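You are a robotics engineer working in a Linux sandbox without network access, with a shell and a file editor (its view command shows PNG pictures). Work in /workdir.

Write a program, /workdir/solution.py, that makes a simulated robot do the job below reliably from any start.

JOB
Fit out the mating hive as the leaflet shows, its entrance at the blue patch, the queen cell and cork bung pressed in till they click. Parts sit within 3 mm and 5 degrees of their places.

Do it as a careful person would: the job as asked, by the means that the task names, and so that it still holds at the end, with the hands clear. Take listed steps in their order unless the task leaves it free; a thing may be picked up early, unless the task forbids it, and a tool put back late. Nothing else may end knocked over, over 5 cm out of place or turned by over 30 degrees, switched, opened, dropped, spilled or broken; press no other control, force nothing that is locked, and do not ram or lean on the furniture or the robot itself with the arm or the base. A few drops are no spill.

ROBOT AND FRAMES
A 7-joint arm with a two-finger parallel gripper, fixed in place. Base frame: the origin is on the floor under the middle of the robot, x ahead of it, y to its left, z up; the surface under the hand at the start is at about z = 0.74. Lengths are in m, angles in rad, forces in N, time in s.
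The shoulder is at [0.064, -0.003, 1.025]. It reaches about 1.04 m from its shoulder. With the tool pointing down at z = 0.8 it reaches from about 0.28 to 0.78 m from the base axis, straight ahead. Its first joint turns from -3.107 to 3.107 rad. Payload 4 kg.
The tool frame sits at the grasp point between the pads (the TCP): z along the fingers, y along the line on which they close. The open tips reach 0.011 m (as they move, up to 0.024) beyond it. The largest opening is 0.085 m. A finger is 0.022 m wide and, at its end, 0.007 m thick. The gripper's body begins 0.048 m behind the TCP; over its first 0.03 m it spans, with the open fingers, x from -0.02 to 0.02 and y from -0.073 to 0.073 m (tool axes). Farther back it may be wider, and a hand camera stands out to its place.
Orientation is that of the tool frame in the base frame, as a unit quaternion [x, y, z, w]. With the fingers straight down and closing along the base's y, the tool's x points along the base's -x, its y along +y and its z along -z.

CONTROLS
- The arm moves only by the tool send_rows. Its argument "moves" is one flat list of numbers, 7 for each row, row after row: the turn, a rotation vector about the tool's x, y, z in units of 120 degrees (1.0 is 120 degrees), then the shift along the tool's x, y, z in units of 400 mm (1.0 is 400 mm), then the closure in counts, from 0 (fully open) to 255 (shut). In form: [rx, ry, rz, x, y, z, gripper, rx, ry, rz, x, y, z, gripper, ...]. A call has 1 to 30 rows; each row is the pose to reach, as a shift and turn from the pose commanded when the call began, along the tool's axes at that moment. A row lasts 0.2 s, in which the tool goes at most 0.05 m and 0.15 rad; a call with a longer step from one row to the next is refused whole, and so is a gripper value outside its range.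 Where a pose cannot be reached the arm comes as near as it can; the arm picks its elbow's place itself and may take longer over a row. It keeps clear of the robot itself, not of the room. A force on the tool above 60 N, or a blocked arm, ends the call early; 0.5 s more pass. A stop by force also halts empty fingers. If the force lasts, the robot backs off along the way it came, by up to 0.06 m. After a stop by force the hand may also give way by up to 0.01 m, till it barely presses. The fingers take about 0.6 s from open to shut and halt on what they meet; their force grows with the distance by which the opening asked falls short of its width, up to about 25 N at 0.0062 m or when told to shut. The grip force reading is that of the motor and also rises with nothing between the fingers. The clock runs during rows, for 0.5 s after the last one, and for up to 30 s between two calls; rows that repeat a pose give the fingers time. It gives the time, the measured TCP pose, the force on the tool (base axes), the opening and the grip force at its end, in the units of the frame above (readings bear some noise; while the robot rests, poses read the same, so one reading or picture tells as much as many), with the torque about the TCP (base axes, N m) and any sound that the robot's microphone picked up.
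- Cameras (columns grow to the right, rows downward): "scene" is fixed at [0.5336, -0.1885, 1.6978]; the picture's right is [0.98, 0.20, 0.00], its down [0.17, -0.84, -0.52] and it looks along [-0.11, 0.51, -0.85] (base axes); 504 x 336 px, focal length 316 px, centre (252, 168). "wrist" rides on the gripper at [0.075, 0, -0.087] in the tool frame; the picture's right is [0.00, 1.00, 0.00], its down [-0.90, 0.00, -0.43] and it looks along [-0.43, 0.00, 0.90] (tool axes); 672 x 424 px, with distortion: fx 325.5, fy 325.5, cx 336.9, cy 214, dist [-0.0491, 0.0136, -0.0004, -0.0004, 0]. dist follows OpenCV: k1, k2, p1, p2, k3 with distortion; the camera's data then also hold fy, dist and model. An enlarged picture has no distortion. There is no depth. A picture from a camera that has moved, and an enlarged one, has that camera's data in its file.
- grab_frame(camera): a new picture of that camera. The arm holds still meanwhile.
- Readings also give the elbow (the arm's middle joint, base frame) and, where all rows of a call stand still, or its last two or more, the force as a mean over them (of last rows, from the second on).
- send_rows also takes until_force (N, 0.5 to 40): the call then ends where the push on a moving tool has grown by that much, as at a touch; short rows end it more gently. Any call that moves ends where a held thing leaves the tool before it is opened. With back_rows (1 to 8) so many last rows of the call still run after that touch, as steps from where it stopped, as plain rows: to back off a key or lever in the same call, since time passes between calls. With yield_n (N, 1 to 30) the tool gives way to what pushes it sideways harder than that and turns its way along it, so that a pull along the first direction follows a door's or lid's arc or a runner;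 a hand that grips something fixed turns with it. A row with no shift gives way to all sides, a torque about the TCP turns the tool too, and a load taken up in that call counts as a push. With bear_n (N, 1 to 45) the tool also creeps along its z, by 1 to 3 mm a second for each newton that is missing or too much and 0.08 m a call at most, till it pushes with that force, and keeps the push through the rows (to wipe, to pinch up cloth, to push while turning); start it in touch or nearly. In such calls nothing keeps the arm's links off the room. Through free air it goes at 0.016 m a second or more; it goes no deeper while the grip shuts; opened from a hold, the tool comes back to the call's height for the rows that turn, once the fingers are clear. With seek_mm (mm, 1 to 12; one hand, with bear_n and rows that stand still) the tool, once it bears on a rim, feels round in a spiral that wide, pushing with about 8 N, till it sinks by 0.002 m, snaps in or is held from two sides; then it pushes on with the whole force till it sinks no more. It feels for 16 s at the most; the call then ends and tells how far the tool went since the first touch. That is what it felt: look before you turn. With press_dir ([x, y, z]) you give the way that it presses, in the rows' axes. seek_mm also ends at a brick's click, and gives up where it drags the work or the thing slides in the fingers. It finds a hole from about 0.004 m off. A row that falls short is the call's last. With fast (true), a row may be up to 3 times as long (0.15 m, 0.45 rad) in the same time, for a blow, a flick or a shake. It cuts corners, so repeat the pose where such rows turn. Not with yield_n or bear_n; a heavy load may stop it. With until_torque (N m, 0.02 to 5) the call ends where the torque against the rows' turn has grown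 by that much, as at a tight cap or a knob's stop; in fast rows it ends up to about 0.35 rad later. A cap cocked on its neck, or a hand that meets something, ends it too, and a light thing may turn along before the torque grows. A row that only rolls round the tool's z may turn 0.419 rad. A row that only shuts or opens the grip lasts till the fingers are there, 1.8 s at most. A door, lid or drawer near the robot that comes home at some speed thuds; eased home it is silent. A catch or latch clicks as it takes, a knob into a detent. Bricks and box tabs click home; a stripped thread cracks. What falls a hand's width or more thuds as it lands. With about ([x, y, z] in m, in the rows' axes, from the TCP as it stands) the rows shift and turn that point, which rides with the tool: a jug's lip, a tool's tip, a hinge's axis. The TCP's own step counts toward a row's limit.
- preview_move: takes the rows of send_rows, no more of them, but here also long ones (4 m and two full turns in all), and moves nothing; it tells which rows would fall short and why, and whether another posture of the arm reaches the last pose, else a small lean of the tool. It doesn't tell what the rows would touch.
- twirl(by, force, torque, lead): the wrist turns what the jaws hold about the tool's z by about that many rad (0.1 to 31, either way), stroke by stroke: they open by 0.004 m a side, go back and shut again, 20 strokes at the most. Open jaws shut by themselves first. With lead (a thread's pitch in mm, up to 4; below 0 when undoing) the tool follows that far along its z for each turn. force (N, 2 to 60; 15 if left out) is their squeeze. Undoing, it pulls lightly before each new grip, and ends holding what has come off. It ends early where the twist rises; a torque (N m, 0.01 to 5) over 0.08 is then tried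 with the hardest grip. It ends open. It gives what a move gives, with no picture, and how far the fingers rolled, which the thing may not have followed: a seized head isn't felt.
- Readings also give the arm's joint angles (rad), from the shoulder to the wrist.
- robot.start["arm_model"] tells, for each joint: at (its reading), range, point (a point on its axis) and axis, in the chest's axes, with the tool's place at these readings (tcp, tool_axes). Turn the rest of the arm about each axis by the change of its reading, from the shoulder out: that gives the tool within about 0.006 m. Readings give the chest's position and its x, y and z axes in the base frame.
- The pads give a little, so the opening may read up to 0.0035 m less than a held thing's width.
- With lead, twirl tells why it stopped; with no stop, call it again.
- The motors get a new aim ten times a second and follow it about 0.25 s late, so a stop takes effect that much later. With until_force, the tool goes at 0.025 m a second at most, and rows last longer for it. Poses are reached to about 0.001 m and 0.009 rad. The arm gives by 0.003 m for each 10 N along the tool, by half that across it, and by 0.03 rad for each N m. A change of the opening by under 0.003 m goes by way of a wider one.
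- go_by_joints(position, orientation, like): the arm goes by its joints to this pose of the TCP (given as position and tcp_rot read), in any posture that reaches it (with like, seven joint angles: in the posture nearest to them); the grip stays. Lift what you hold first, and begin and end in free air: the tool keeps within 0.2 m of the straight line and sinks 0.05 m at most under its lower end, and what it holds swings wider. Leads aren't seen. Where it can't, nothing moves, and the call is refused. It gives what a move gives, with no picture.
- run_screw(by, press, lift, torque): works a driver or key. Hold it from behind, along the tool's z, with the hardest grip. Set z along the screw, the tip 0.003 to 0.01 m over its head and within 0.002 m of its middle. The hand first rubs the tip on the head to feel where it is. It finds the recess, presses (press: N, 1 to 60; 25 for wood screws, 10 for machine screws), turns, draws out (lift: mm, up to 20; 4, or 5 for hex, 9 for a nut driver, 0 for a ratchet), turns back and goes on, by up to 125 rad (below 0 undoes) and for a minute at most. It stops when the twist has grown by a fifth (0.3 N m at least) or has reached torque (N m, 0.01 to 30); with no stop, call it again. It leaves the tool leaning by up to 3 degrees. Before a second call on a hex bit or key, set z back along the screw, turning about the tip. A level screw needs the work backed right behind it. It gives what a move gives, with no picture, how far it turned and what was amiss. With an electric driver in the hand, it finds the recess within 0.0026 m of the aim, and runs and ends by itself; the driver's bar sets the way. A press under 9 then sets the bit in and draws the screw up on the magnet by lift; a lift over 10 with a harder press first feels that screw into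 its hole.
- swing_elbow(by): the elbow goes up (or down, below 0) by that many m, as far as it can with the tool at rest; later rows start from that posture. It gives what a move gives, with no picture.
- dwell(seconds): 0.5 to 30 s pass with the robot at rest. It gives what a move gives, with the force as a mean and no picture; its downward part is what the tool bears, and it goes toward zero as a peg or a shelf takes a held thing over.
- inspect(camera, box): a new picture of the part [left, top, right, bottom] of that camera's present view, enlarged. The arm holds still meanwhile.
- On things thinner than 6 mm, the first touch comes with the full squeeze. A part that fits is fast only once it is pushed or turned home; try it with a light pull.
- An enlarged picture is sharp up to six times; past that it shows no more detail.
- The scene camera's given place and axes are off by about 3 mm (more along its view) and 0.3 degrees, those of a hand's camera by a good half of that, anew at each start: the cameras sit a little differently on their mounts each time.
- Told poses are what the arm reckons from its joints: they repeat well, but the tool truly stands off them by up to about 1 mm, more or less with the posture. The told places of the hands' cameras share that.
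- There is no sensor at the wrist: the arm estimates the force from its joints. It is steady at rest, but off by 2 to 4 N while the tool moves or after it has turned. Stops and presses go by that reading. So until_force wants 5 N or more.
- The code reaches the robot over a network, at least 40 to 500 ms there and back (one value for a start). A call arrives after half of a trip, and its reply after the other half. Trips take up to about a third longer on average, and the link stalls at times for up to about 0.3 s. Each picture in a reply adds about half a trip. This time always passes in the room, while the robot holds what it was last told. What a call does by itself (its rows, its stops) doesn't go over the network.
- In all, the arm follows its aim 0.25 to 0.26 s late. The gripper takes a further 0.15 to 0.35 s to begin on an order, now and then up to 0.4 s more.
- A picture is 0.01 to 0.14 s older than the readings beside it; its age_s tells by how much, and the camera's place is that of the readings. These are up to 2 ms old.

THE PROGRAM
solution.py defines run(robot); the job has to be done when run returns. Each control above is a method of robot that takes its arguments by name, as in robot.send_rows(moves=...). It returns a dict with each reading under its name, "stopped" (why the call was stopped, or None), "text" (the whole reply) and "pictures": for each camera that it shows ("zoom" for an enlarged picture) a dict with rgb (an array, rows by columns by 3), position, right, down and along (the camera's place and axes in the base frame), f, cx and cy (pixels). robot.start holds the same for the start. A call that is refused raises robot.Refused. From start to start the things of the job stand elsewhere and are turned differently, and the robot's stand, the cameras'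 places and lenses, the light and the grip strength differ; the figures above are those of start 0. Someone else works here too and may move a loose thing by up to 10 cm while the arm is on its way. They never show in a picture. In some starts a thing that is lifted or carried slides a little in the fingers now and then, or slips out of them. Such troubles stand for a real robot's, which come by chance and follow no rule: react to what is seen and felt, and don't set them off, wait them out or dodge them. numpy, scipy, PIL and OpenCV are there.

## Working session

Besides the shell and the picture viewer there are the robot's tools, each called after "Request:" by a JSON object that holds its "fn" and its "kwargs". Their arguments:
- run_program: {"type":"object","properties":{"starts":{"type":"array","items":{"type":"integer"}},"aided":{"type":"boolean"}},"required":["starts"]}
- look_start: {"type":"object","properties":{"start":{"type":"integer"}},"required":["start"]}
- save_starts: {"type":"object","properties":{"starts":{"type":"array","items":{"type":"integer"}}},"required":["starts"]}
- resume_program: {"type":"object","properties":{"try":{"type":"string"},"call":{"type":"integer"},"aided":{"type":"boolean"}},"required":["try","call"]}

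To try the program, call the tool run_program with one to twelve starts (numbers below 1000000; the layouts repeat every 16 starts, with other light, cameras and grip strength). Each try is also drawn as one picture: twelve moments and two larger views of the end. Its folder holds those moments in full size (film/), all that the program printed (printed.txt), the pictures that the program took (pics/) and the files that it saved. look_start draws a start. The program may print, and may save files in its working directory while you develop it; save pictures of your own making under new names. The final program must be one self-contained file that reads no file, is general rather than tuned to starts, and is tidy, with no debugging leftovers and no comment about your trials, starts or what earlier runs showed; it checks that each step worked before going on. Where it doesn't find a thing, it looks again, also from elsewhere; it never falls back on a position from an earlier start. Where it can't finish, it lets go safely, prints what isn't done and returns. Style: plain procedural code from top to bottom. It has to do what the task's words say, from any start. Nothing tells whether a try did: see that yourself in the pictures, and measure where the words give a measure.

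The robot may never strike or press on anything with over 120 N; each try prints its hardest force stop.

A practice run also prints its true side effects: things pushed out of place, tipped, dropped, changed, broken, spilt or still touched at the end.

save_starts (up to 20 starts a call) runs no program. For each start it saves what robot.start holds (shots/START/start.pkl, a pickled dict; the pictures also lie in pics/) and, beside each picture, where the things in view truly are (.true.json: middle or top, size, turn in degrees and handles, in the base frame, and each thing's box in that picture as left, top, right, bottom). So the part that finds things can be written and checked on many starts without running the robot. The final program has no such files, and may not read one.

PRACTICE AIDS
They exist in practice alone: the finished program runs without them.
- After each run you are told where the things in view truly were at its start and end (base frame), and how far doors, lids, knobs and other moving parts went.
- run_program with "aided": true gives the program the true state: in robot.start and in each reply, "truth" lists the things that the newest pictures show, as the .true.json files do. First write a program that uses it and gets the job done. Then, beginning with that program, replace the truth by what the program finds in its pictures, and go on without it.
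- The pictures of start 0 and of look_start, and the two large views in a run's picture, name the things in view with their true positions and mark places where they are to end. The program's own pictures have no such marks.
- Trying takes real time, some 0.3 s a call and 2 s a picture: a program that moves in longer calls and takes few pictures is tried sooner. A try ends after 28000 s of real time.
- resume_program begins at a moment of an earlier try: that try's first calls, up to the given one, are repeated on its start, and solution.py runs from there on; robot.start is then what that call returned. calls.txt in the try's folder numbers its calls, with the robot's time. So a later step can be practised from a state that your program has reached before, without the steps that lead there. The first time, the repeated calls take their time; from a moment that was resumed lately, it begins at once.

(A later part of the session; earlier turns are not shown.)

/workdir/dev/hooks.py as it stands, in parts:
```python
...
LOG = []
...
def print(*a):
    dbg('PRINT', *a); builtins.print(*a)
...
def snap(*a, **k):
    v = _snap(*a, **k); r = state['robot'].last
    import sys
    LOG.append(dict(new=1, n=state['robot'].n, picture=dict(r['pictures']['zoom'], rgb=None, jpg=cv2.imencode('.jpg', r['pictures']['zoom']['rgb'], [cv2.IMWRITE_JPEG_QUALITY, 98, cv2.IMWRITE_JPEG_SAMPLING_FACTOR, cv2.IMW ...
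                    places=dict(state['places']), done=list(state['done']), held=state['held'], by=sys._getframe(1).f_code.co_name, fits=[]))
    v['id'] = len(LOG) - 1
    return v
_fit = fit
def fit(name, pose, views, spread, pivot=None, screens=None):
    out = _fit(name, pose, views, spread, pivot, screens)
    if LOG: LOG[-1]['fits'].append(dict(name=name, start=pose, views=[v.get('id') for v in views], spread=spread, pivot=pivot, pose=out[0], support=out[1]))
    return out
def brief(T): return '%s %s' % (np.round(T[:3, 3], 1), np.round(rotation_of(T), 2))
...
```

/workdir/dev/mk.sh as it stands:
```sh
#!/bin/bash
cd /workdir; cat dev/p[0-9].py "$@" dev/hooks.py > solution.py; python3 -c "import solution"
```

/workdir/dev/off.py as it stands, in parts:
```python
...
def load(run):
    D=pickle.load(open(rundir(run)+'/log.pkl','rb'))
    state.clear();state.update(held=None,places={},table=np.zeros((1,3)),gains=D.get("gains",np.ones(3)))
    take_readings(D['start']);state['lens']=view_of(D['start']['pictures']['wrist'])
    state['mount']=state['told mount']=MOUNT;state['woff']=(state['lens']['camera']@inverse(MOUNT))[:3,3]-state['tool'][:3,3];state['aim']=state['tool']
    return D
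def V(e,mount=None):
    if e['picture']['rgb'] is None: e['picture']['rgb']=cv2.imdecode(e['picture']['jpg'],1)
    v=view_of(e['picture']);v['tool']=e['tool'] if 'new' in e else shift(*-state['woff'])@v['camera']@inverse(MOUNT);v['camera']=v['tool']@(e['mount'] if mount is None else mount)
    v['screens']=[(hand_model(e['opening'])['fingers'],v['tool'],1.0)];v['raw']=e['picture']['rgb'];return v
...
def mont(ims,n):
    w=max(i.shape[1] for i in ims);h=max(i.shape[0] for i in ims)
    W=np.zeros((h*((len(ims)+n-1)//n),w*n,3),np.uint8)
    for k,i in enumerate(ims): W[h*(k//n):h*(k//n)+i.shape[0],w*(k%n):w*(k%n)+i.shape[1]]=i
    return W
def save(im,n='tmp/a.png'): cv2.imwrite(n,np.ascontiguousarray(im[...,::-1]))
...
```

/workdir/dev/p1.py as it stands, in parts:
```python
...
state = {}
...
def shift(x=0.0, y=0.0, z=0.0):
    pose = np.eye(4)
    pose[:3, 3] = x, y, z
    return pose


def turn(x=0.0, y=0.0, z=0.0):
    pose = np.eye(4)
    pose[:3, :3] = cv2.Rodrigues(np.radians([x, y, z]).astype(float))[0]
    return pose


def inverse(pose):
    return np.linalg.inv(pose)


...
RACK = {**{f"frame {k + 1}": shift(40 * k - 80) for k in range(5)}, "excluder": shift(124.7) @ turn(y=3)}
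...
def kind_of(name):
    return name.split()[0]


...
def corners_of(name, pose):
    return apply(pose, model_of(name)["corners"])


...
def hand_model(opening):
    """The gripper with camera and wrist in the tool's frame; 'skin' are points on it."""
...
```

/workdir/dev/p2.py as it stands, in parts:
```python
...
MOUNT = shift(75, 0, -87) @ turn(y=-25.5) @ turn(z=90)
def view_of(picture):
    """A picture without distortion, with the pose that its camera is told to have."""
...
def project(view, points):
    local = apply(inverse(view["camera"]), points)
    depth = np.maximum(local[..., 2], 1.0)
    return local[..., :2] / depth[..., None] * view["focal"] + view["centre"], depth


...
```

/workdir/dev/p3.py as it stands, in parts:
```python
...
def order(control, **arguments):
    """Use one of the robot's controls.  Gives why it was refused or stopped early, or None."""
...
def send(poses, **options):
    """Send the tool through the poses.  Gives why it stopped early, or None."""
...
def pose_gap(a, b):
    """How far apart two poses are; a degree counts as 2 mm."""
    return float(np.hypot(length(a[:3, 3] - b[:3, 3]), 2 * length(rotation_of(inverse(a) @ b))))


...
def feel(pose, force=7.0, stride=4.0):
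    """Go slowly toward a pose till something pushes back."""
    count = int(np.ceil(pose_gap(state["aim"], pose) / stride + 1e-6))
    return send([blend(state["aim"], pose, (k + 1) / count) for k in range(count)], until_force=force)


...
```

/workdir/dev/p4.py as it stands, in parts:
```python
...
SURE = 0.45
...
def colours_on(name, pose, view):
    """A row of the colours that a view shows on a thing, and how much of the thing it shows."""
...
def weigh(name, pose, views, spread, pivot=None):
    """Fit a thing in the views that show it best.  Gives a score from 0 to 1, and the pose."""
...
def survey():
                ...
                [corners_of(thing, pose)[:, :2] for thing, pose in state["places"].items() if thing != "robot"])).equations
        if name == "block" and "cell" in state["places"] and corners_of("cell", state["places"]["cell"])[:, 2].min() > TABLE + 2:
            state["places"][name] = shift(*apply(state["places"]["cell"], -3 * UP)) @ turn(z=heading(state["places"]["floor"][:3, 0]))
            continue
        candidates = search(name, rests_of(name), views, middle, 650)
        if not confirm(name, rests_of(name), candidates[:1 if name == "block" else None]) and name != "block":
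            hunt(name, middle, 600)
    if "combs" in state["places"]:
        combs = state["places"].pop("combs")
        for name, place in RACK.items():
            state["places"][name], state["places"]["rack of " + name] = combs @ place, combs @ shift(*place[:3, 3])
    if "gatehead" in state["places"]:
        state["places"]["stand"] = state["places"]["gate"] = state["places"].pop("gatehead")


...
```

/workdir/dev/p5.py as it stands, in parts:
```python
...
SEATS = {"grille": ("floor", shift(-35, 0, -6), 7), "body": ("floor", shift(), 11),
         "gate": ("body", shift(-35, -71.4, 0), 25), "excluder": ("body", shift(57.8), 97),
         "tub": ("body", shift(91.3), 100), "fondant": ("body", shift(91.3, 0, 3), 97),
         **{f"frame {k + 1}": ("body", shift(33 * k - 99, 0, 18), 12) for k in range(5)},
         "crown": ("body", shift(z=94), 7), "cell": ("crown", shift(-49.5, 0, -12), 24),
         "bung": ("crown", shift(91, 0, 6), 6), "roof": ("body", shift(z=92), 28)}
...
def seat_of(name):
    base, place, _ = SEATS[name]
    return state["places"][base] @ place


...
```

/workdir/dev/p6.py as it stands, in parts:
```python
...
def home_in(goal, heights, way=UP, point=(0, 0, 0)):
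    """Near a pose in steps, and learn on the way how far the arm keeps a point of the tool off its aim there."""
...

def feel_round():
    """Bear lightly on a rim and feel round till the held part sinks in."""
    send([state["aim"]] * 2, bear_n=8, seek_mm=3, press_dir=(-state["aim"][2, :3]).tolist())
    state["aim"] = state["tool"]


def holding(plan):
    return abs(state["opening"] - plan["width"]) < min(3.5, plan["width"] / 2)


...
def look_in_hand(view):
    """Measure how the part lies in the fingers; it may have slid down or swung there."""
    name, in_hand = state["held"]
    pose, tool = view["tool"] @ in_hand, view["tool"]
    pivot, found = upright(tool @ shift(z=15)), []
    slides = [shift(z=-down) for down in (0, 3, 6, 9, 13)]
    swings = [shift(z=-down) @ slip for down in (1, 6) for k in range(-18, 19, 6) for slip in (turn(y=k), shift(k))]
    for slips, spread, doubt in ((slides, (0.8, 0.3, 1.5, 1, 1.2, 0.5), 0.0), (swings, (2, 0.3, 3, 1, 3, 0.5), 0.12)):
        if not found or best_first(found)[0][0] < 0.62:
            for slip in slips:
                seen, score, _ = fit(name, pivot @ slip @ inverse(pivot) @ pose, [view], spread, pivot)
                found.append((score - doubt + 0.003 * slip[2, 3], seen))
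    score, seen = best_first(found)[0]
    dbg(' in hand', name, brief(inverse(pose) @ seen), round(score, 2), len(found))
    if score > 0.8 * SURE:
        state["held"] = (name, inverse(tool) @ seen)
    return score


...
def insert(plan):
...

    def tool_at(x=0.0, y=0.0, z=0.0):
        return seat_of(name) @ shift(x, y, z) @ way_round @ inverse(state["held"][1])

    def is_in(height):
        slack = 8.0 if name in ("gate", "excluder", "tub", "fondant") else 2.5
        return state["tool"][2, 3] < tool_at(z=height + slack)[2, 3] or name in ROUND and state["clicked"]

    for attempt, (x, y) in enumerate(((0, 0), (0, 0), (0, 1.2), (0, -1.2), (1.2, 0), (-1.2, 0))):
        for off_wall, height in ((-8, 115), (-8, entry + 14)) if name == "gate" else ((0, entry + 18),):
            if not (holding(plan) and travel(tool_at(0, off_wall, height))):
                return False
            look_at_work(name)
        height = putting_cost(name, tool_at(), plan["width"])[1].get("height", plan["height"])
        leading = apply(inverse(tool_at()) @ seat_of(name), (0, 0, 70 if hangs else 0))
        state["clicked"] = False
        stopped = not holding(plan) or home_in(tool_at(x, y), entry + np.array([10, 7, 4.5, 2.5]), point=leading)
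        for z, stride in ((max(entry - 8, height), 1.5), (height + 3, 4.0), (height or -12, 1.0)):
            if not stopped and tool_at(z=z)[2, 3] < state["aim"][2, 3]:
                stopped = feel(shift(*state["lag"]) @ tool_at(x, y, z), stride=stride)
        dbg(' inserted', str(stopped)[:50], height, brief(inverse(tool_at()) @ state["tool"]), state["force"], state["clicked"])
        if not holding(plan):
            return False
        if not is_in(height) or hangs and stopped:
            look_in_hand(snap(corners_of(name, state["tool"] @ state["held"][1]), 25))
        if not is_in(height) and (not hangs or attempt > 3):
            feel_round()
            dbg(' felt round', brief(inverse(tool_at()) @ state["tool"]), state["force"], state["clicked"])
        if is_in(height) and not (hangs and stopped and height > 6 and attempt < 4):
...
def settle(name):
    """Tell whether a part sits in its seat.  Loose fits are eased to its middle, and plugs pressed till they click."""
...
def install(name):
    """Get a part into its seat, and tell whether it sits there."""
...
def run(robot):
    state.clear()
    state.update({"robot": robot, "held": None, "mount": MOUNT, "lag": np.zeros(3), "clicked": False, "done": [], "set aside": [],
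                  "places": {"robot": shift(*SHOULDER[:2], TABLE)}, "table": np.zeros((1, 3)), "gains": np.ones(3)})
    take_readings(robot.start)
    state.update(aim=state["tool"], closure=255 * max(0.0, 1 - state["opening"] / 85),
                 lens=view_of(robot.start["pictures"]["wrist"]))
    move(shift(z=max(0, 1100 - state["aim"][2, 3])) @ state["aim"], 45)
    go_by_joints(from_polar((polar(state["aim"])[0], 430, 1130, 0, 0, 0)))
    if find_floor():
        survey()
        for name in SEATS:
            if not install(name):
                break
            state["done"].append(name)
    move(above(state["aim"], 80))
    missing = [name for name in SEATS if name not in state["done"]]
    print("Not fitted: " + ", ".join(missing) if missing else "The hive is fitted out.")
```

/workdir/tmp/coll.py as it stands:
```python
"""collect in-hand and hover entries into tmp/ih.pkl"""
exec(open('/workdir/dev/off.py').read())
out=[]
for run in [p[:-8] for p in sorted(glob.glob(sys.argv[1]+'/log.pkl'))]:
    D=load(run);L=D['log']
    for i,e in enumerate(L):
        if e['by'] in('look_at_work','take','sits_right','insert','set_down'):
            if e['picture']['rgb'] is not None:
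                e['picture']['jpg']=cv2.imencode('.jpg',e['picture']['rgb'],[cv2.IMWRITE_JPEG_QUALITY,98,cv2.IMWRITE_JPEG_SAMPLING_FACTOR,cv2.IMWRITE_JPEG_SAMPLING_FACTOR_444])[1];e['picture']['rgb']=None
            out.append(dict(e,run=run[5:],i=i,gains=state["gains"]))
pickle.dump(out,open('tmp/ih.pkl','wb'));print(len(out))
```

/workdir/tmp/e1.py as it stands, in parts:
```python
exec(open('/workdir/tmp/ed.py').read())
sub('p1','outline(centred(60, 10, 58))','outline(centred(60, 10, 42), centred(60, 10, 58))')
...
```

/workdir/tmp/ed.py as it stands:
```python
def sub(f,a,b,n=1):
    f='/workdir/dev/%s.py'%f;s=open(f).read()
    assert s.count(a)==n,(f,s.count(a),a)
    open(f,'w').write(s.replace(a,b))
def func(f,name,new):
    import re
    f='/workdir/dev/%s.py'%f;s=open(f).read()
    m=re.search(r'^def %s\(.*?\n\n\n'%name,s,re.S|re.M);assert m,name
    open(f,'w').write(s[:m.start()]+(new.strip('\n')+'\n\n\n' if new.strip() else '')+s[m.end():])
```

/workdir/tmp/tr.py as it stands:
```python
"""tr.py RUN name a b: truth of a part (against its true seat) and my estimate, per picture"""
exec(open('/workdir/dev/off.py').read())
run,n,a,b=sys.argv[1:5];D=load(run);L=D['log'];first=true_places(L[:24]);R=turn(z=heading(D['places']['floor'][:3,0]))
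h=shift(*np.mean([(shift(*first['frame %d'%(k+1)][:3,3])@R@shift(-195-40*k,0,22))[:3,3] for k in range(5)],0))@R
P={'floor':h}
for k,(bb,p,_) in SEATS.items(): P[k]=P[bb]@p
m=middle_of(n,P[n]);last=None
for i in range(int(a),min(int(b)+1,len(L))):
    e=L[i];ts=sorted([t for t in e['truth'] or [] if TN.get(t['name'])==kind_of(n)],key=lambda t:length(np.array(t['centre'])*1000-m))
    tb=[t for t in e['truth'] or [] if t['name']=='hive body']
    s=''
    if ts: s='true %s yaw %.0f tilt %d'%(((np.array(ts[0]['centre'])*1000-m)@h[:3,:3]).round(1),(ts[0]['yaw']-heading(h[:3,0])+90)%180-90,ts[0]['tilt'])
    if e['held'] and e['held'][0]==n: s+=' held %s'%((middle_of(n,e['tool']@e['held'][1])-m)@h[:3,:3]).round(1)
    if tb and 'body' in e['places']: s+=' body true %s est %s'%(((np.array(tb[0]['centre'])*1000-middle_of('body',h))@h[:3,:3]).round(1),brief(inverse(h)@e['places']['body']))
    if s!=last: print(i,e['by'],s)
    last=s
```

View /workdir/tmp/a.png

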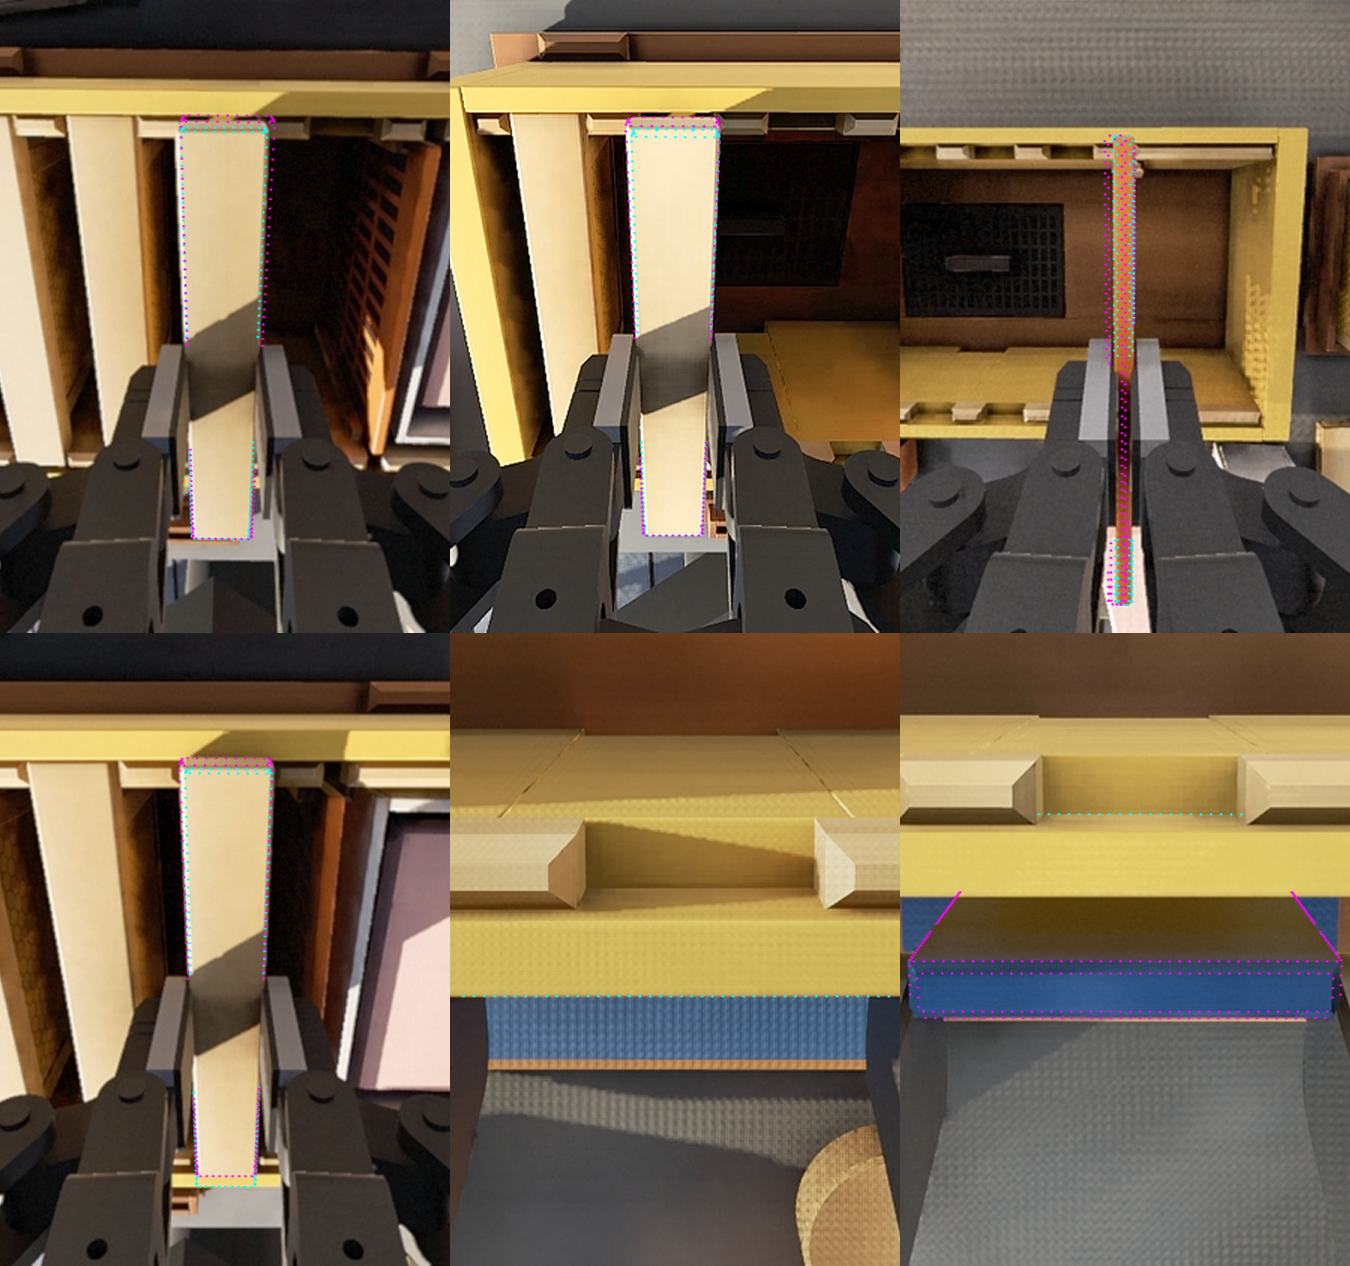

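```bash
cd /workdir; export OMP_NUM_THREADS=1 OPENBLAS_NUM_THREADS=1; sed -n '/^def hand_model/,/^def [a-gi-z]/p' dev/p1.py; cat > tmp/e2.py <<'E'
exec(open('/workdir/tmp/ed.py').read())
sub('p4','''        combs = state["places"].pop("combs")
''','''        combs = state["places"].pop("combs")
        combs = max(combs, combs @ turn(z=180),
                    key=lambda pose: weigh("excluder", pose @ RACK["excluder"], views, (2, 2, 0.5, 2, 2, 1))[0])
''')
sub('p6','''                found.append((score - doubt + 0.003 * slip[2, 3], seen))''','''                score *= min(1.0, colours_on(name, seen, view)[1] / 0.25)
                found.append((score - doubt - 0.003 * pose_gap(pose, seen), seen))''')
sub('p6','''if name in ("gate", "excluder", "tub", "fondant") else 2.5''','''if name in ("gate", "excluder", "tub", "fondant") else 4.5 if hangs else 2.5''')
sub('p6','''    for attempt, (x, y) in enumerate(((0, 0), (0, 0), (0, 1.2), (0, -1.2), (1.2, 0), (-1.2, 0))):
''','''    def lower(x, y, height):
        for z, stride in ((max(entry - 8, height), 1.5), (height + 3, 4.0), (height or -12, 1.0)):
            if tool_at(z=z)[2, 3] < state["aim"][2, 3] and feel(shift(*state["lag"]) @ tool_at(x, y, z), stride=stride):
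                return True
        return False

    aside = 2.5 if name in RACK else 1.2
    for attempt, (x, y) in enumerate(((0, 0), (0, 0), (0, aside), (0, -aside), (1.2, 0), (-1.2, 0))):
''')
sub('p6','''        stopped = not holding(plan) or home_in(tool_at(x, y), entry + np.array([10, 7, 4.5, 2.5]), point=leading)
        for z, stride in ((max(entry - 8, height), 1.5), (height + 3, 4.0), (height or -12, 1.0)):
            if not stopped and tool_at(z=z)[2, 3] < state["aim"][2, 3]:
                stopped = feel(shift(*state["lag"]) @ tool_at(x, y, z), stride=stride)
''','''        stopped = (not holding(plan) or home_in(tool_at(x, y), entry + np.array([10, 7, 4.5, 2.5]), point=leading)
                   or lower(x, y, height))
''')
sub('p6','''            feel_round()
''','''            if feel_round() > 20:
                lower(0, 0, height)
''')
func('p6','feel_round','''def feel_round():
    """Bear lightly on a rim and feel round till the held part sinks in.  Gives how far it sank."""
    top = state["tool"][2, 3]
    send([state["aim"]] * 2, bear_n=8, seek_mm=3, press_dir=(-state["aim"][2, :3]).tolist())
    state["aim"] = state["tool"]
    return top - state["tool"][2, 3]
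''')
sub('p6','''        for name in SEATS:
            if not install(name):
                break
''','''        for name in SEATS:
            if name == "crown":
                settle("fondant")
            if not install(name):
                break
''')
func('p2','snap','''def enlarged(camera, lens, points, margin):
    """A new picture of a camera, enlarged round the given points if there are any."""
    size, half, middle = lens["size"], lens["size"] / 2, lens["size"] / 2
    if points is not None:
        pixels, depth = project(lens, points)
        spare = (margin * lens["focal"] / depth)[:, None]
        low, high = (pixels - spare).min(0).clip(0, size), (pixels + spare).max(0).clip(0, size)
        half = size / 2 * np.clip(((high - low) / size).max(), 0.22, 1.0)
        middle = np.clip((low + high) / 2, half, size - half)
    corners = [int(round(value)) for value in (*(middle - half), *(middle + half))]
    return view_of(state["robot"].inspect(camera=camera, box=corners)["pictures"]["zoom"])


def snap(points=None, margin=12.0):
    """A picture from the hand, once it is at rest."""
    order("dwell", seconds=0.5)
    view = enlarged("wrist", dict(state["lens"], camera=state["tool"] @ state["mount"]), points, margin)
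    state["tool"][:3, :3] = (view["camera"] @ inverse(MOUNT))[:3, :3]
    view["tool"] = state["tool"]
    view["camera"] = view["tool"] @ state["mount"]
    view["screens"] = [(hand_model(state["opening"])["fingers"], view["tool"], 1.0)]
    return view
''')
sub('hooks','''    v['id'] = len(LOG) - 1
''','''    v['id'] = len(LOG) - 1
    if LOG[-1]['by'] in ('look_at_work', 'insert'):
        n = state['held'][0]
        enlarged('scene', view_of(state['robot'].start['pictures']['scene']), np.r_[corners_of(n, v['tool'] @ state['held'][1]), corners_of(n, seat_of(n))], 25)
        z = state['robot'].last['pictures']['zoom']
        LOG[-1]['scene'] = dict(z, rgb=None, jpg=cv2.imencode('.jpg', z['rgb'], [cv2.IMWRITE_JPEG_QUALITY, 98, cv2.IMWRITE_JPEG_SAMPLING_FACTOR, cv2.IMWRITE_JPEG_SAMPLING_FACTOR_444])[1]); LOG[-1]['elbow'] = state['reply']['elbow']
''')
E
python3 tmp/e2.py; cat > tmp/combs.py <<'E'
exec(open('/workdir/dev/off.py').read())
out=[]
for run in sorted(glob.glob('runs/02[3-6]_*')):
    D=load(run);L=D['log'];e=next(e for e in L if 'combs' in e['places'] and 'cell' in e['places'] or 'frame 1' in e['places']);c=next(e for e in L if 'combs' in e['places'])['places']['combs']
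    state['places']={k:v for k,v in e['places'].items() if kind_of(k) not in ('combs','frame','excluder','rack')};views=[V(x,e['mount']) for x in L if x['by']=='survey'][2:]
    if c[:3,0]@e['places']['floor'][:3,0]<0: c=c@turn(z=180)
    out.append([weigh("excluder", p @ RACK["excluder"], views, (2, 2, 0.5, 2, 2, 1))[0] for p in (c,c@turn(z=180))])
out=np.array(out);print(np.percentile(out,[0,10,50,90,100],axis=0).T,np.sort(out[:,0]-out[:,1])[:5])
E
(python3 tmp/combs.py > tmp/o1.txt &  V=3.5 python3 tmp/b2.py '^[^fe]|fond' > tmp/o2.txt; wait); cat tmp/o1.txt tmp/o2.txt
```

```text
def hand_model(opening):
    """The gripper with camera and wrist in the tool's frame; 'skin' are points on it."""
    opening = int(round(opening))
    hands = state.setdefault("hands", {})
    if opening not in hands:
        pad, tip = opening / 2, tip_reach(opening)
        swing = 33 - np.degrees(np.arcsin((pad - 5.2) / 57.3))
        knuckle, knuckle_z = 30.6 + 31.8 * cos(swing), -83.5 + 31.8 * sin(swing)
        pieces = [(circle(30, -62, count=12) * (0.7, 1.3, 1), circle(40, -85, count=12), 12),
                  (centred(20, 20, -48), centred(20, 38, -70), 10),
                  (circle(40, -85, count=12), circle(48, -150, count=12), 20),
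                  (circle(48, -150, count=12), circle(55, -350, count=12), 30),
                  (rectangle(58, 94, -22, 22, -78), rectangle(58, 106, -22, 22, -120), 12),
                  (rectangle(40, 76, -47, 47, -125), rectangle(40, 76, -47, 47, -170), 20),
                  (rectangle(-60, -35, -25, 25, -87), rectangle(-60, -35, -25, 25, -135), 14)]
        for side in (-1, 1):
            for half, (a0, a1, za), (b0, b1, zb), spacing in (
                    (11, (pad, pad + 7, tip), (pad, pad + 7, tip - 38), 3),
                    (7, (pad + 6, pad + 11.5, tip - 6), (pad + 6, pad + 14, tip - 11), 3),
                    (7, (pad + 6, pad + 14, tip - 11), (pad + 6, pad + 15, tip - 38), 5),
                    (14, (pad + 2, pad + 16, tip - 36), (pad + 2, pad + 33, tip - 56), 7),
                    (19.5, (pad + 2, pad + 14, tip - 39), (7, 19, -77), 7),
                    (14, (pad + 18, pad + 32, tip - 50), (knuckle - 7, knuckle + 6.5, knuckle_z + 2), 7),
                    (14, (35, knuckle + 6.5, knuckle_z + 2), (35, knuckle + 5, knuckle_z - 7), 9)):
                pieces.append((rectangle(-half, half, a0 * side, a1 * side, za),
                               rectangle(-half, half, b0 * side, b1 * side, zb), spacing))
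        hands[opening] = model([solid(a, b) for a, b, _ in pieces])
        hands[opening]["fingers"] = model(hands[opening]["solids"][7:])
        hands[opening]["skin"] = np.concatenate(
            [hands[opening]["corners"]] + [dotted(cage(a, b), spacing)[0] for a, b, spacing in pieces])
    return hands[opening]


def skin_of(name):
[[0.29 0.36 0.44 0.57 0.65]
 [0.04 0.07 0.15 0.18 0.23]] [0.12 0.13 0.18 0.19 0.2 ]
   024_start103 63 gate err [-4.1 -0.2 -0.1] 0.64 -7.2 slip [4.3 0.2 0. ]
   024_start103 65 gate err [-18.9   0.7  -7.3] 0.42 -2.7 slip [ 3.8 -0.7 -0.4]
grille    n 51 mean [ 0.62 -0.13 -0.04] sd [0.46 0.42 0.55] max 2.5 >2.2: 1 score min 0.60 med 0.78 tilt rms 0.38 max 0.9
body      n 51 mean [-0.03  0.01 -0.1 ] sd [0.69 0.4  0.49] max 1.8 >2.2: 0 score min 0.45 med 0.67 tilt rms 0.44 max 0.8
gate      n129 mean [-0.06  0.06  0.34] sd [1.83 0.39 0.8 ] max 20.2 >2.2: 3 score min 0.42 med 0.72 tilt rms 1.43 max 7.5
tub       n 39 mean [ 0.25 -0.12  0.06] sd [0.33 0.51 0.43] max 1.4 >2.2: 0 score min 0.63 med 0.74 tilt rms 0.30 max 0.6
fondant   n 43 mean [ 0.28 -0.08  0.25] sd [0.36 0.39 0.42] max 1.3 >2.2: 0 score min 0.54 med 0.66 tilt rms 0.40 max 0.9
crown     n 33 mean [-0.02 -0.12  0.13] sd [0.47 0.48 0.35] max 1.5 >2.2: 0 score min 0.64 med 0.81 tilt rms 0.28 max 0.5
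cell      n 40 mean [ 0.26 -0.04  0.37] sd [0.49 0.52 0.42] max 1.9 >2.2: 0 score min 0.62 med 0.78 tilt rms 0.49 max 2.3
bung      n 34 mean [ 0.03 -0.06  0.53] sd [0.37 0.37 0.47] max 1.8 >2.2: 0 score min 0.71 med 0.82 tilt rms 0.64 max 1.7
roof      n 32 mean [ 0.   -0.01 -0.51] sd [0.74 0.36 0.5 ] max 2.1 >2.2: 0 score min 0.64 med 0.78 tilt rms 0.32 max 0.6
130 s
```

```bash
cd /workdir; python3 - <<'E'
exec(open('/workdir/tmp/ed.py').read())
sub('p6','''    if score > 0.8 * SURE:
        state["held"]''','''    if score > 0.8 * SURE and colours_on(name, pose, view)[1] > 0.2:
        state["held"]''')
E
dev/mk.sh
```

```text
(no output)
```

Request:
{"fn": "run_program", "kwargs": {"starts": [128,129,130,131,132,133,134,136,137,139,141,143], "aided": true}}

```text
start 128: the program ran to its end; ended at 1189 s after 687 calls; force stops 0; side effects: none; picture: runs/027_start128/film.png
truly, at the start (base frame, m): hive body middle [0.164, 0.793, 0.79], turned 131.0 degrees; floor grille middle [0.201, 0.41, 0.748], turned -50.0 degrees; feeder tub middle [0.41, 0.248, 0.786], turned -43.0 degrees; comb frame middle [0.58, 0.346, 0.788], turned -45.0 degrees; fondant block middle [0.341, 0.273, 0.78], turned -47.0 degrees; comb frame middle [0.608, 0.318, 0.788], turned -45.0 degrees; comb frame middle [0.636, 0.29, 0.788], turned -45.0 degrees; comb frame middle [0.665, 0.262, 0.788], turned -45.0 degrees; entrance gate middle [0.269, 0.332, 0.771], turned -45.0 degrees; comb frame middle [0.693, 0.233, 0.788], turned -45.0 degrees; crown board middle [0.551, 0.117, 0.753], turned -43.0 degrees; hive roof middle [0.051, 0.634, 0.769], turned -45.0 degrees; queen excluder middle [0.726, 0.2, 0.796], turned -45.0 degrees; queen cell middle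 [0.258, 0.463, 0.762], turned 45.0 degrees; cork bung middle [0.334, 0.386, 0.75], turned 36.0 degrees
truly, at the end (base frame, m): hive body middle [0.438, 0.481, 0.82], turned -45.0 degrees; entrance gate middle [0.365, 0.459, 0.796], turned -45.0 degrees; hive roof middle [0.441, 0.486, 0.891], turned -45.0 degrees; leaflet middle [0.604, 0.614, 0.873], turned -38.0 degrees
The hive is fitted out.

start 129: the program ran to its end; ended at 1218 s after 772 calls; force stops 0; side effects: none; picture: runs/027_start129/film.png
truly, at the start (base frame, m): hive body middle [0.271, 0.647, 0.79], turned -44.0 degrees; floor grille middle [0.238, 0.383, 0.748], turned -49.0 degrees; feeder tub middle [0.47, 0.197, 0.786], turned -53.0 degrees; comb frame middle [0.615, 0.311, 0.788], turned -45.0 degrees; fondant block middle [0.395, 0.269, 0.78], turned -50.0 degrees; comb frame middle [0.644, 0.283, 0.788], turned -45.0 degrees; comb frame middle [0.672, 0.254, 0.788], turned -45.0 degrees; comb frame middle [0.7, 0.226, 0.788], turned -45.0 degrees; entrance gate middle [0.304, 0.297, 0.771], turned -45.0 degrees; comb frame middle [0.728, 0.198, 0.788], turned -45.0 degrees; crown board middle [0.632, 0.07, 0.753], turned -47.0 degrees; hive roof middle [0.113, 0.562, 0.769], turned -45.0 degrees; queen excluder middle [0.762, 0.164, 0.796], turned -45.0 degrees; queen cell middle [0.308, 0.355, 0.759], turned 67.0 degrees; cork bung middle [0.39, 0.349, 0.75], turned 159.0 degrees
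truly, at the end (base frame, m): hive body middle [0.473, 0.445, 0.82], turned -45.0 degrees; entrance gate middle [0.401, 0.424, 0.796], turned -45.0 degrees; hive roof middle [0.478, 0.448, 0.891], turned -45.0 degrees; leaflet middle [0.689, 0.563, 0.873], turned -52.0 degrees
The hive is fitted out.

start 130: the program ran to its end; ended at 1233 s after 769 calls; force stops 0; side effects: none; picture: runs/027_start130/film.png
truly, at the start (base frame, m): hive body middle [0.532, 0.32, 0.79], turned -87.0 degrees; floor grille middle [0.285, 0.168, 0.748], turned -100.0 degrees; feeder tub middle [0.303, -0.105, 0.786], turned 91.0 degrees; comb frame middle [0.505, -0.165, 0.788], turned -90.0 degrees; fondant block middle [0.333, -0.034, 0.78], turned -84.0 degrees; comb frame middle [0.505, -0.205, 0.788], turned -90.0 degrees; comb frame middle [0.505, -0.245, 0.788], turned -90.0 degrees; comb frame middle [0.505, -0.285, 0.788], turned -90.0 degrees; entrance gate middle [0.275, 0.045, 0.771], turned -90.0 degrees; comb frame middle [0.505, -0.325, 0.788], turned -90.0 degrees; crown board middle [0.346, -0.312, 0.753], turned -88.0 degrees; hive roof middle [0.338, 0.399, 0.769], turned -89.0 degrees; queen excluder middle [0.505, -0.372, 0.796], turned -90.0 degrees; queen cell middle [0.363, 0.07, 0.759], turned -57.0 degrees; cork bung middle [0.366, 0.039, 0.75], turned -8.0 degrees
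truly, at the end (base frame, m): hive body middle [0.499, 0.031, 0.82], turned -90.0 degrees; entrance gate middle [0.433, 0.065, 0.796], turned 90.0 degrees; hive roof middle [0.504, 0.031, 0.891], turned -90.0 degrees; leaflet middle [0.78, 0.011, 0.873], turned -106.0 degrees
The hive is fitted out.

start 131: the program ran to its end; ended at 1761 s after 994 calls; force stops 0; side effects: none; picture: runs/027_start131/film.png
truly, at the start (base frame, m): hive body middle [0.241, 0.764, 0.79], turned -46.0 degrees; floor grille middle [0.226, 0.416, 0.748], turned -49.0 degrees; feeder tub middle [0.446, 0.209, 0.786], turned -48.0 degrees; comb frame middle [0.58, 0.346, 0.788], turned -45.0 degrees; fondant block middle [0.369, 0.329, 0.78], turned -62.0 degrees; comb frame middle [0.608, 0.318, 0.788], turned -45.0 degrees; comb frame middle [0.636, 0.29, 0.788], turned -45.0 degrees; comb frame middle [0.665, 0.261, 0.788], turned -45.0 degrees; entrance gate middle [0.269, 0.332, 0.771], turned -45.0 degrees; comb frame middle [0.693, 0.233, 0.788], turned -45.0 degrees; crown board middle [0.615, 0.072, 0.753], turned -38.0 degrees; hive roof middle [0.07, 0.641, 0.769], turned -41.0 degrees; queen excluder middle [0.726, 0.2, 0.796], turned -45.0 degrees; queen cell middle [0.235, 0.579, 0.759], turned -128.0 degrees; cork bung middle [0.453, 0.65, 0.75], turned 95.0 degrees
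truly, at the end (base frame, m): hive body middle [0.438, 0.481, 0.82], turned -45.0 degrees; entrance gate middle [0.366, 0.459, 0.796], turned -45.0 degrees; hive roof middle [0.44, 0.485, 0.891], turned -45.0 degrees; leaflet middle [0.681, 0.633, 0.873], turned -43.0 degrees
The hive is fitted out.

start 132: the program ran to its end; ended at 1058 s after 698 calls; force stops 0; side effects: none; picture: runs/027_start132/film.png
truly, at the start (base frame, m): hive body middle [0.332, 0.832, 0.79], turned -27.0 degrees; floor grille middle [0.232, 0.414, 0.748], turned -55.0 degrees; feeder tub middle [0.435, 0.191, 0.786], turned -49.0 degrees; comb frame middle [0.615, 0.311, 0.788], turned -45.0 degrees; fondant block middle [0.381, 0.243, 0.78], turned -47.0 degrees; comb frame middle [0.644, 0.283, 0.788], turned -45.0 degrees; comb frame middle [0.672, 0.254, 0.788], turned -45.0 degrees; comb frame middle [0.7, 0.226, 0.788], turned -45.0 degrees; entrance gate middle [0.304, 0.297, 0.771], turned -45.0 degrees; comb frame middle [0.728, 0.198, 0.788], turned -45.0 degrees; crown board middle [0.593, 0.066, 0.753], turned -45.0 degrees; hive roof middle [0.111, 0.606, 0.769], turned -48.0 degrees; queen excluder middle [0.762, 0.164, 0.796], turned -45.0 degrees; queen cell middle [0.33, 0.416, 0.759], turned -45.0 degrees; cork bung middle [0.374, 0.338, 0.75], turned -4.0 degrees
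truly, at the end (base frame, m): hive body middle [0.474, 0.445, 0.82], turned -45.0 degrees; entrance gate middle [0.402, 0.423, 0.796], turned -45.0 degrees; hive roof middle [0.478, 0.448, 0.891], turned -45.0 degrees; leaflet middle [0.669, 0.565, 0.873], turned -51.0 degrees
The hive is fitted out.

start 133: the program ran to its end; ended at 1499 s after 841 calls; force stops 0; side effects: none; picture: runs/027_start133/film.png
truly, at the start (base frame, m): hive body middle [0.604, 0.423, 0.79], turned 9.0 degrees; floor grille middle [0.282, 0.144, 0.748], turned -95.0 degrees; feeder tub middle [0.335, -0.135, 0.786], turned -99.0 degrees; comb frame middle [0.505, -0.165, 0.788], turned -90.0 degrees; fondant block middle [0.339, -0.032, 0.78], turned -76.0 degrees; comb frame middle [0.505, -0.205, 0.788], turned -90.0 degrees; comb frame middle [0.505, -0.245, 0.788], turned -90.0 degrees; comb frame middle [0.505, -0.285, 0.788], turned -90.0 degrees; entrance gate middle [0.275, 0.045, 0.771], turned -90.0 degrees; comb frame middle [0.505, -0.325, 0.788], turned -90.0 degrees; crown board middle [0.332, -0.335, 0.753], turned -81.0 degrees; hive roof middle [0.321, 0.369, 0.769], turned 83.0 degrees; queen excluder middle [0.505, -0.372, 0.796], turned -90.0 degrees; queen cell middle [0.36, 0.145, 0.762], turned 0.0 degrees; cork bung middle [0.358, 0.047, 0.75], turned -69.0 degrees; leaflet middle [0.759, 0.052, 0.873], turned -98.0 degrees
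truly, at the end (base frame, m): hive body middle [0.501, 0.031, 0.82], turned -90.0 degrees; entrance gate middle [0.434, 0.066, 0.796], turned 90.0 degrees; hive roof middle [0.506, 0.031, 0.891], turned 90.0 degrees; leaflet middle [0.759, 0.052, 0.873], turned -98.0 degrees
The hive is fitted out.

start 134: the program ran to its end; ended at 1179 s after 691 calls; force stops 0; side effects: none; picture: runs/027_start134/film.png
truly, at the start (base frame, m): hive body middle [0.218, 0.747, 0.79], turned -42.0 degrees; floor grille middle [0.156, 0.445, 0.748], turned 49.0 degrees; feeder tub middle [0.368, 0.283, 0.786], turned -45.0 degrees; comb frame middle [0.545, 0.382, 0.788], turned -45.0 degrees; fondant block middle [0.334, 0.345, 0.78], turned -53.0 degrees; comb frame middle [0.573, 0.353, 0.788], turned -45.0 degrees; comb frame middle [0.601, 0.325, 0.788], turned -45.0 degrees; comb frame middle [0.629, 0.297, 0.788], turned -45.0 degrees; entrance gate middle [0.233, 0.368, 0.771], turned -45.0 degrees; comb frame middle [0.658, 0.269, 0.788], turned -45.0 degrees; crown board middle [0.52, 0.165, 0.753], turned -51.0 degrees; hive roof middle [0.044, 0.652, 0.769], turned -47.0 degrees; queen excluder middle [0.691, 0.235, 0.796], turned -45.0 degrees; queen cell middle [0.223, 0.498, 0.762], turned 45.0 degrees; cork bung middle [0.317, 0.425, 0.75], turned -33.0 degrees
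truly, at the end (base frame, m): hive body middle [0.403, 0.517, 0.82], turned -45.0 degrees; entrance gate middle [0.332, 0.494, 0.796], turned -45.0 degrees; hive roof middle [0.405, 0.521, 0.891], turned -45.0 degrees; leaflet middle [0.555, 0.701, 0.873], turned -43.0 degrees
The hive is fitted out.

start 136: the program ran to its end; ended at 1192 s after 760 calls; force stops 0; side effects: none; picture: runs/027_start136/film.png
truly, at the start (base frame, m): hive body middle [0.594, 0.338, 0.79], turned 87.0 degrees; floor grille middle [0.332, 0.094, 0.748], turned -88.0 degrees; feeder tub middle [0.379, -0.195, 0.786], turned -101.0 degrees; comb frame middle [0.555, -0.215, 0.788], turned -90.0 degrees; fondant block middle [0.393, -0.089, 0.78], turned -91.0 degrees; comb frame middle [0.555, -0.255, 0.788], turned -90.0 degrees; comb frame middle [0.555, -0.295, 0.788], turned -90.0 degrees; comb frame middle [0.555, -0.335, 0.788], turned -90.0 degrees; entrance gate middle [0.325, -0.005, 0.771], turned -90.0 degrees; comb frame middle [0.555, -0.375, 0.788], turned -90.0 degrees; crown board middle [0.382, -0.388, 0.753], turned -93.0 degrees; hive roof middle [0.376, 0.313, 0.769], turned -92.0 degrees; queen excluder middle [0.555, -0.422, 0.796], turned -90.0 degrees; queen cell middle [0.481, 0.191, 0.759], turned -173.0 degrees; cork bung middle [0.421, -0.015, 0.75], turned 41.0 degrees
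truly, at the end (base frame, m): hive body middle [0.55, -0.019, 0.82], turned -90.0 degrees; entrance gate middle [0.484, 0.015, 0.796], turned 90.0 degrees; hive roof middle [0.555, -0.02, 0.891], turned 90.0 degrees; leaflet middle [0.836, -0.021, 0.873], turned -85.0 degrees
The hive is fitted out.

start 137: the program ran to its end; ended at 1196 s after 784 calls; force stops 0; side effects: none; picture: runs/027_start137/film.png
truly, at the start (base frame, m): hive body middle [0.299, 0.761, 0.79], turned -60.0 degrees; floor grille middle [0.28, 0.339, 0.748], turned -45.0 degrees; feeder tub middle [0.482, 0.188, 0.786], turned -51.0 degrees; comb frame middle [0.651, 0.276, 0.788], turned -45.0 degrees; fondant block middle [0.419, 0.229, 0.78], turned -37.0 degrees; comb frame middle [0.679, 0.247, 0.788], turned -45.0 degrees; comb frame middle [0.707, 0.219, 0.788], turned -45.0 degrees; comb frame middle [0.735, 0.191, 0.788], turned -45.0 degrees; entrance gate middle [0.339, 0.262, 0.771], turned -45.0 degrees; comb frame middle [0.764, 0.162, 0.788], turned -45.0 degrees; crown board middle [0.616, 0.055, 0.753], turned -50.0 degrees; hive roof middle [0.096, 0.665, 0.769], turned -44.0 degrees; queen excluder middle [0.797, 0.129, 0.796], turned -45.0 degrees; queen cell middle [0.267, 0.534, 0.759], turned -103.0 degrees; cork bung middle [0.346, 0.518, 0.75], turned -115.0 degrees
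truly, at the end (base frame, m): hive body middle [0.509, 0.411, 0.82], turned -45.0 degrees; entrance gate middle [0.437, 0.389, 0.796], turned -45.0 degrees; hive roof middle [0.511, 0.415, 0.891], turned 135.0 degrees; leaflet middle [0.722, 0.491, 0.873], turned -49.0 degrees
The hive is fitted out.

start 139: the program ran to its end; ended at 1112 s after 687 calls; force stops 0; side effects: none; picture: runs/027_start139/film.png
truly, at the start (base frame, m): hive body middle [0.193, 0.729, 0.79], turned -49.0 degrees; floor grille middle [0.15, 0.386, 0.748], turned -41.0 degrees; feeder tub middle [0.638, 0.379, 0.786], turned -137.0 degrees; comb frame middle [0.545, 0.311, 0.788], turned -45.0 degrees; fondant block middle [0.346, 0.224, 0.78], turned -46.0 degrees; comb frame middle [0.573, 0.283, 0.788], turned -45.0 degrees; comb frame middle [0.601, 0.254, 0.788], turned -45.0 degrees; comb frame middle [0.629, 0.226, 0.788], turned -45.0 degrees; entrance gate middle [0.233, 0.297, 0.771], turned -45.0 degrees; comb frame middle [0.658, 0.198, 0.788], turned -45.0 degrees; crown board middle [0.523, 0.083, 0.753], turned -41.0 degrees; hive roof middle [0.039, 0.602, 0.769], turned -53.0 degrees; queen excluder middle [0.691, 0.164, 0.796], turned -45.0 degrees; queen cell middle [0.223, 0.428, 0.762], turned 45.0 degrees; cork bung middle [0.316, 0.313, 0.75], turned 133.0 degrees
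truly, at the end (base frame, m): hive body middle [0.403, 0.445, 0.82], turned -45.0 degrees; entrance gate middle [0.332, 0.423, 0.796], turned -45.0 degrees; hive roof middle [0.406, 0.449, 0.891], turned -45.0 degrees; leaflet middle [0.615, 0.641, 0.873], turned -53.0 degrees
The hive is fitted out.

start 141: the program ran to its end; ended at 1453 s after 862 calls; force stops 0; side effects: none; picture: runs/027_start141/film.png
truly, at the start (base frame, m): hive body middle [0.293, 0.667, 0.79], turned -61.0 degrees; floor grille middle [0.277, 0.323, 0.748], turned -46.0 degrees; feeder tub middle [0.478, 0.183, 0.786], turned -49.0 degrees; comb frame middle [0.651, 0.276, 0.788], turned -45.0 degrees; fondant block middle [0.416, 0.229, 0.78], turned 145.0 degrees; comb frame middle [0.679, 0.247, 0.788], turned -45.0 degrees; comb frame middle [0.707, 0.219, 0.788], turned -45.0 degrees; comb frame middle [0.735, 0.191, 0.788], turned -45.0 degrees; entrance gate middle [0.339, 0.262, 0.771], turned -45.0 degrees; comb frame middle [0.764, 0.162, 0.788], turned -45.0 degrees; crown board middle [0.616, 0.052, 0.753], turned -42.0 degrees; hive roof middle [0.152, 0.52, 0.769], turned -45.0 degrees; queen excluder middle [0.797, 0.129, 0.796], turned -45.0 degrees; queen cell middle [0.329, 0.392, 0.762], turned 45.0 degrees; cork bung middle [0.391, 0.3, 0.75], turned -128.0 degrees
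truly, at the end (base frame, m): hive body middle [0.509, 0.411, 0.82], turned -45.0 degrees; entrance gate middle [0.437, 0.389, 0.796], turned -45.0 degrees; hive roof middle [0.513, 0.415, 0.891], turned 135.0 degrees; leaflet middle [0.762, 0.56, 0.873], turned -55.0 degrees
The hive is fitted out.

start 143: the program ran to its end; ended at 1646 s after 832 calls; force stops 0; side effects: none; picture: runs/027_start143/film.png
truly, at the start (base frame, m): hive body middle [0.17, 0.718, 0.79], turned -59.0 degrees; floor grille middle [0.174, 0.375, 0.748], turned -45.0 degrees; feeder tub middle [0.426, 0.127, 0.786], turned 133.0 degrees; comb frame middle [0.544, 0.311, 0.788], turned -45.0 degrees; fondant block middle [0.358, 0.248, 0.78], turned -87.0 degrees; comb frame middle [0.573, 0.283, 0.788], turned -45.0 degrees; comb frame middle [0.601, 0.255, 0.788], turned -45.0 degrees; comb frame middle [0.629, 0.226, 0.788], turned -45.0 degrees; entrance gate middle [0.233, 0.297, 0.771], turned -45.0 degrees; comb frame middle [0.658, 0.198, 0.788], turned -45.0 degrees; crown board middle [0.61, -0.018, 0.753], turned 141.0 degrees; hive roof middle [0.048, 0.547, 0.769], turned -45.0 degrees; queen excluder middle [0.691, 0.165, 0.796], turned -45.0 degrees; queen cell middle [0.205, 0.466, 0.752], turned -133.0 degrees; cork bung middle [0.298, 0.347, 0.75], turned 12.0 degrees
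truly, at the end (base frame, m): hive body middle [0.403, 0.446, 0.82], turned -45.0 degrees; hive roof middle [0.407, 0.449, 0.891], turned -45.0 degrees; leaflet middle [0.685, 0.545, 0.873], turned -65.0 degrees
The hive is fitted out.
```

```bash
cd /workdir; export OMP_NUM_THREADS=1 OPENBLAS_NUM_THREADS=1; mkdir -p bak/c027; cp dev/p[0-9].py bak/c027/
cat > tmp/sum.sh <<'E'
#!/bin/bash
cd /workdir; export OMP_NUM_THREADS=1; T=${T:-2.2} python3 tmp/final.py runs/$1_*; grep -H "FIND AGAIN\|LOST\|UNWIND\|felt round" runs/$1_*/dev.txt | sed -E 's/runs.[0-9]+_start//;s/.dev.txt//;s/\[[0-9]+ [0-9]+s (p[0-9]+)\]/\1/;s/FIND AGAIN/find/' | cut -d'[' -f1 | tr -s ' ' | tr '\n' ';'
E
chmod +x tmp/sum.sh; tmp/sum.sh 027; cp tmp/ih.pkl tmp/ih_old.pkl; python3 tmp/coll.py 'runs/027_*'
cat > tmp/v4.py <<'E'
exec(open('/workdir/dev/off.py').read())
load('016_start49');E=pickle.load(open('tmp/ih.pkl','rb'));ims=[]
for run in ('027_start128','027_start130','027_start136'):
  for nm in ('gate','excluder','frame 3'):
    e=[e for e in E if e['run']==run and e['held'] and e['held'][0]==nm and 'scene' in e][0]
    ims.append(cv2.resize(cv2.imdecode(e['scene']['jpg'],1),None,fx=.85,fy=.85))
print(ims[0].shape,e['scene']['f'])
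save(mont(ims,3))
E
python3 tmp/v4.py
```

```text
/027_start128: floor est [-1.1 -0.2]
/027_start129: floor est [-0.7 -0.8] excluder[-2.3 -1.1  0. ]
/027_start130: floor est [-1.2 -0.6]
/027_start131: floor est [-0.9 -1.3] roof[-2.  -1.3  0. ]
/027_start132: floor est [ 1.2 -2.5] excluder[-1.6 -2.7  0. ] fondant[ 1.  -1.8  1. ] frame 1[ 0.4 -2.8  0. ] frame 2[-0.1 -2.6  0. ] crown[ 0.4 -2.3  0. ] cell[ 0.4 -2.5  0. ] bung[ 0.6 -2.5  0. ]
/027_start133: floor est [-0.7 -1.3]
/027_start134: floor est [-1.  -0.8] fondant[-1.6 -2.3  1. ] roof[-2.2 -1.2  0. ]
/027_start136: floor est [-0.7  0.6] fondant[-2.3  1.3  1. ] y2 t0
/027_start137: floor est [-1.3  1. ] excluder[-1.4  2.5  0. ] frame 3[-1.9  2.   0. ] bung[-2.1  1.   0. ] roof[-2.3  0.5  0. ]
/027_start139: floor est [ 0.1 -2.1]
/027_start141: floor est [-1.  -0.3] fondant[-1.7  1.   1. ]
/027_start143: floor est [-0.9  0.9] gate[-0.3  2.4  0. ] excluder[-0.9  2.7  0. ] fondant[-0.4  2.6  1. ]
129:p94 find cell ;130:p36 felt round ;130:p36 UNWIND ;130:p93 find cell ;131:p22 find grille ;131:p43 find bung ;131:p126 find cell ;131:p143 find cell ;131:p174 find roof ;132:p70 LOST frame 4 ;132:p70 find frame 4 ;133:p27 find body ;133:p48 UNWIND ;133:p66 LOST frame 1 ;133:p66 find frame 1 ;133:p87 find frame 2 ;136:p93 find cell ;137:p47 LOST fondant ;137:p50 find fondant ;137:p78 LOST frame 2 ;137:p78 find frame 2 ;141:p22 find grille ;141:p75 LOST frame 2 ;141:p75 find frame 2 ;141:p108 LOST frame 5 ;141:p108 find frame 5 ;143:p73 LOST frame 4 ;143:p73 find frame 4 ;143:p103 find roof ;143:p117 find cell ;435
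(286, 428, 3) 1723.2
```

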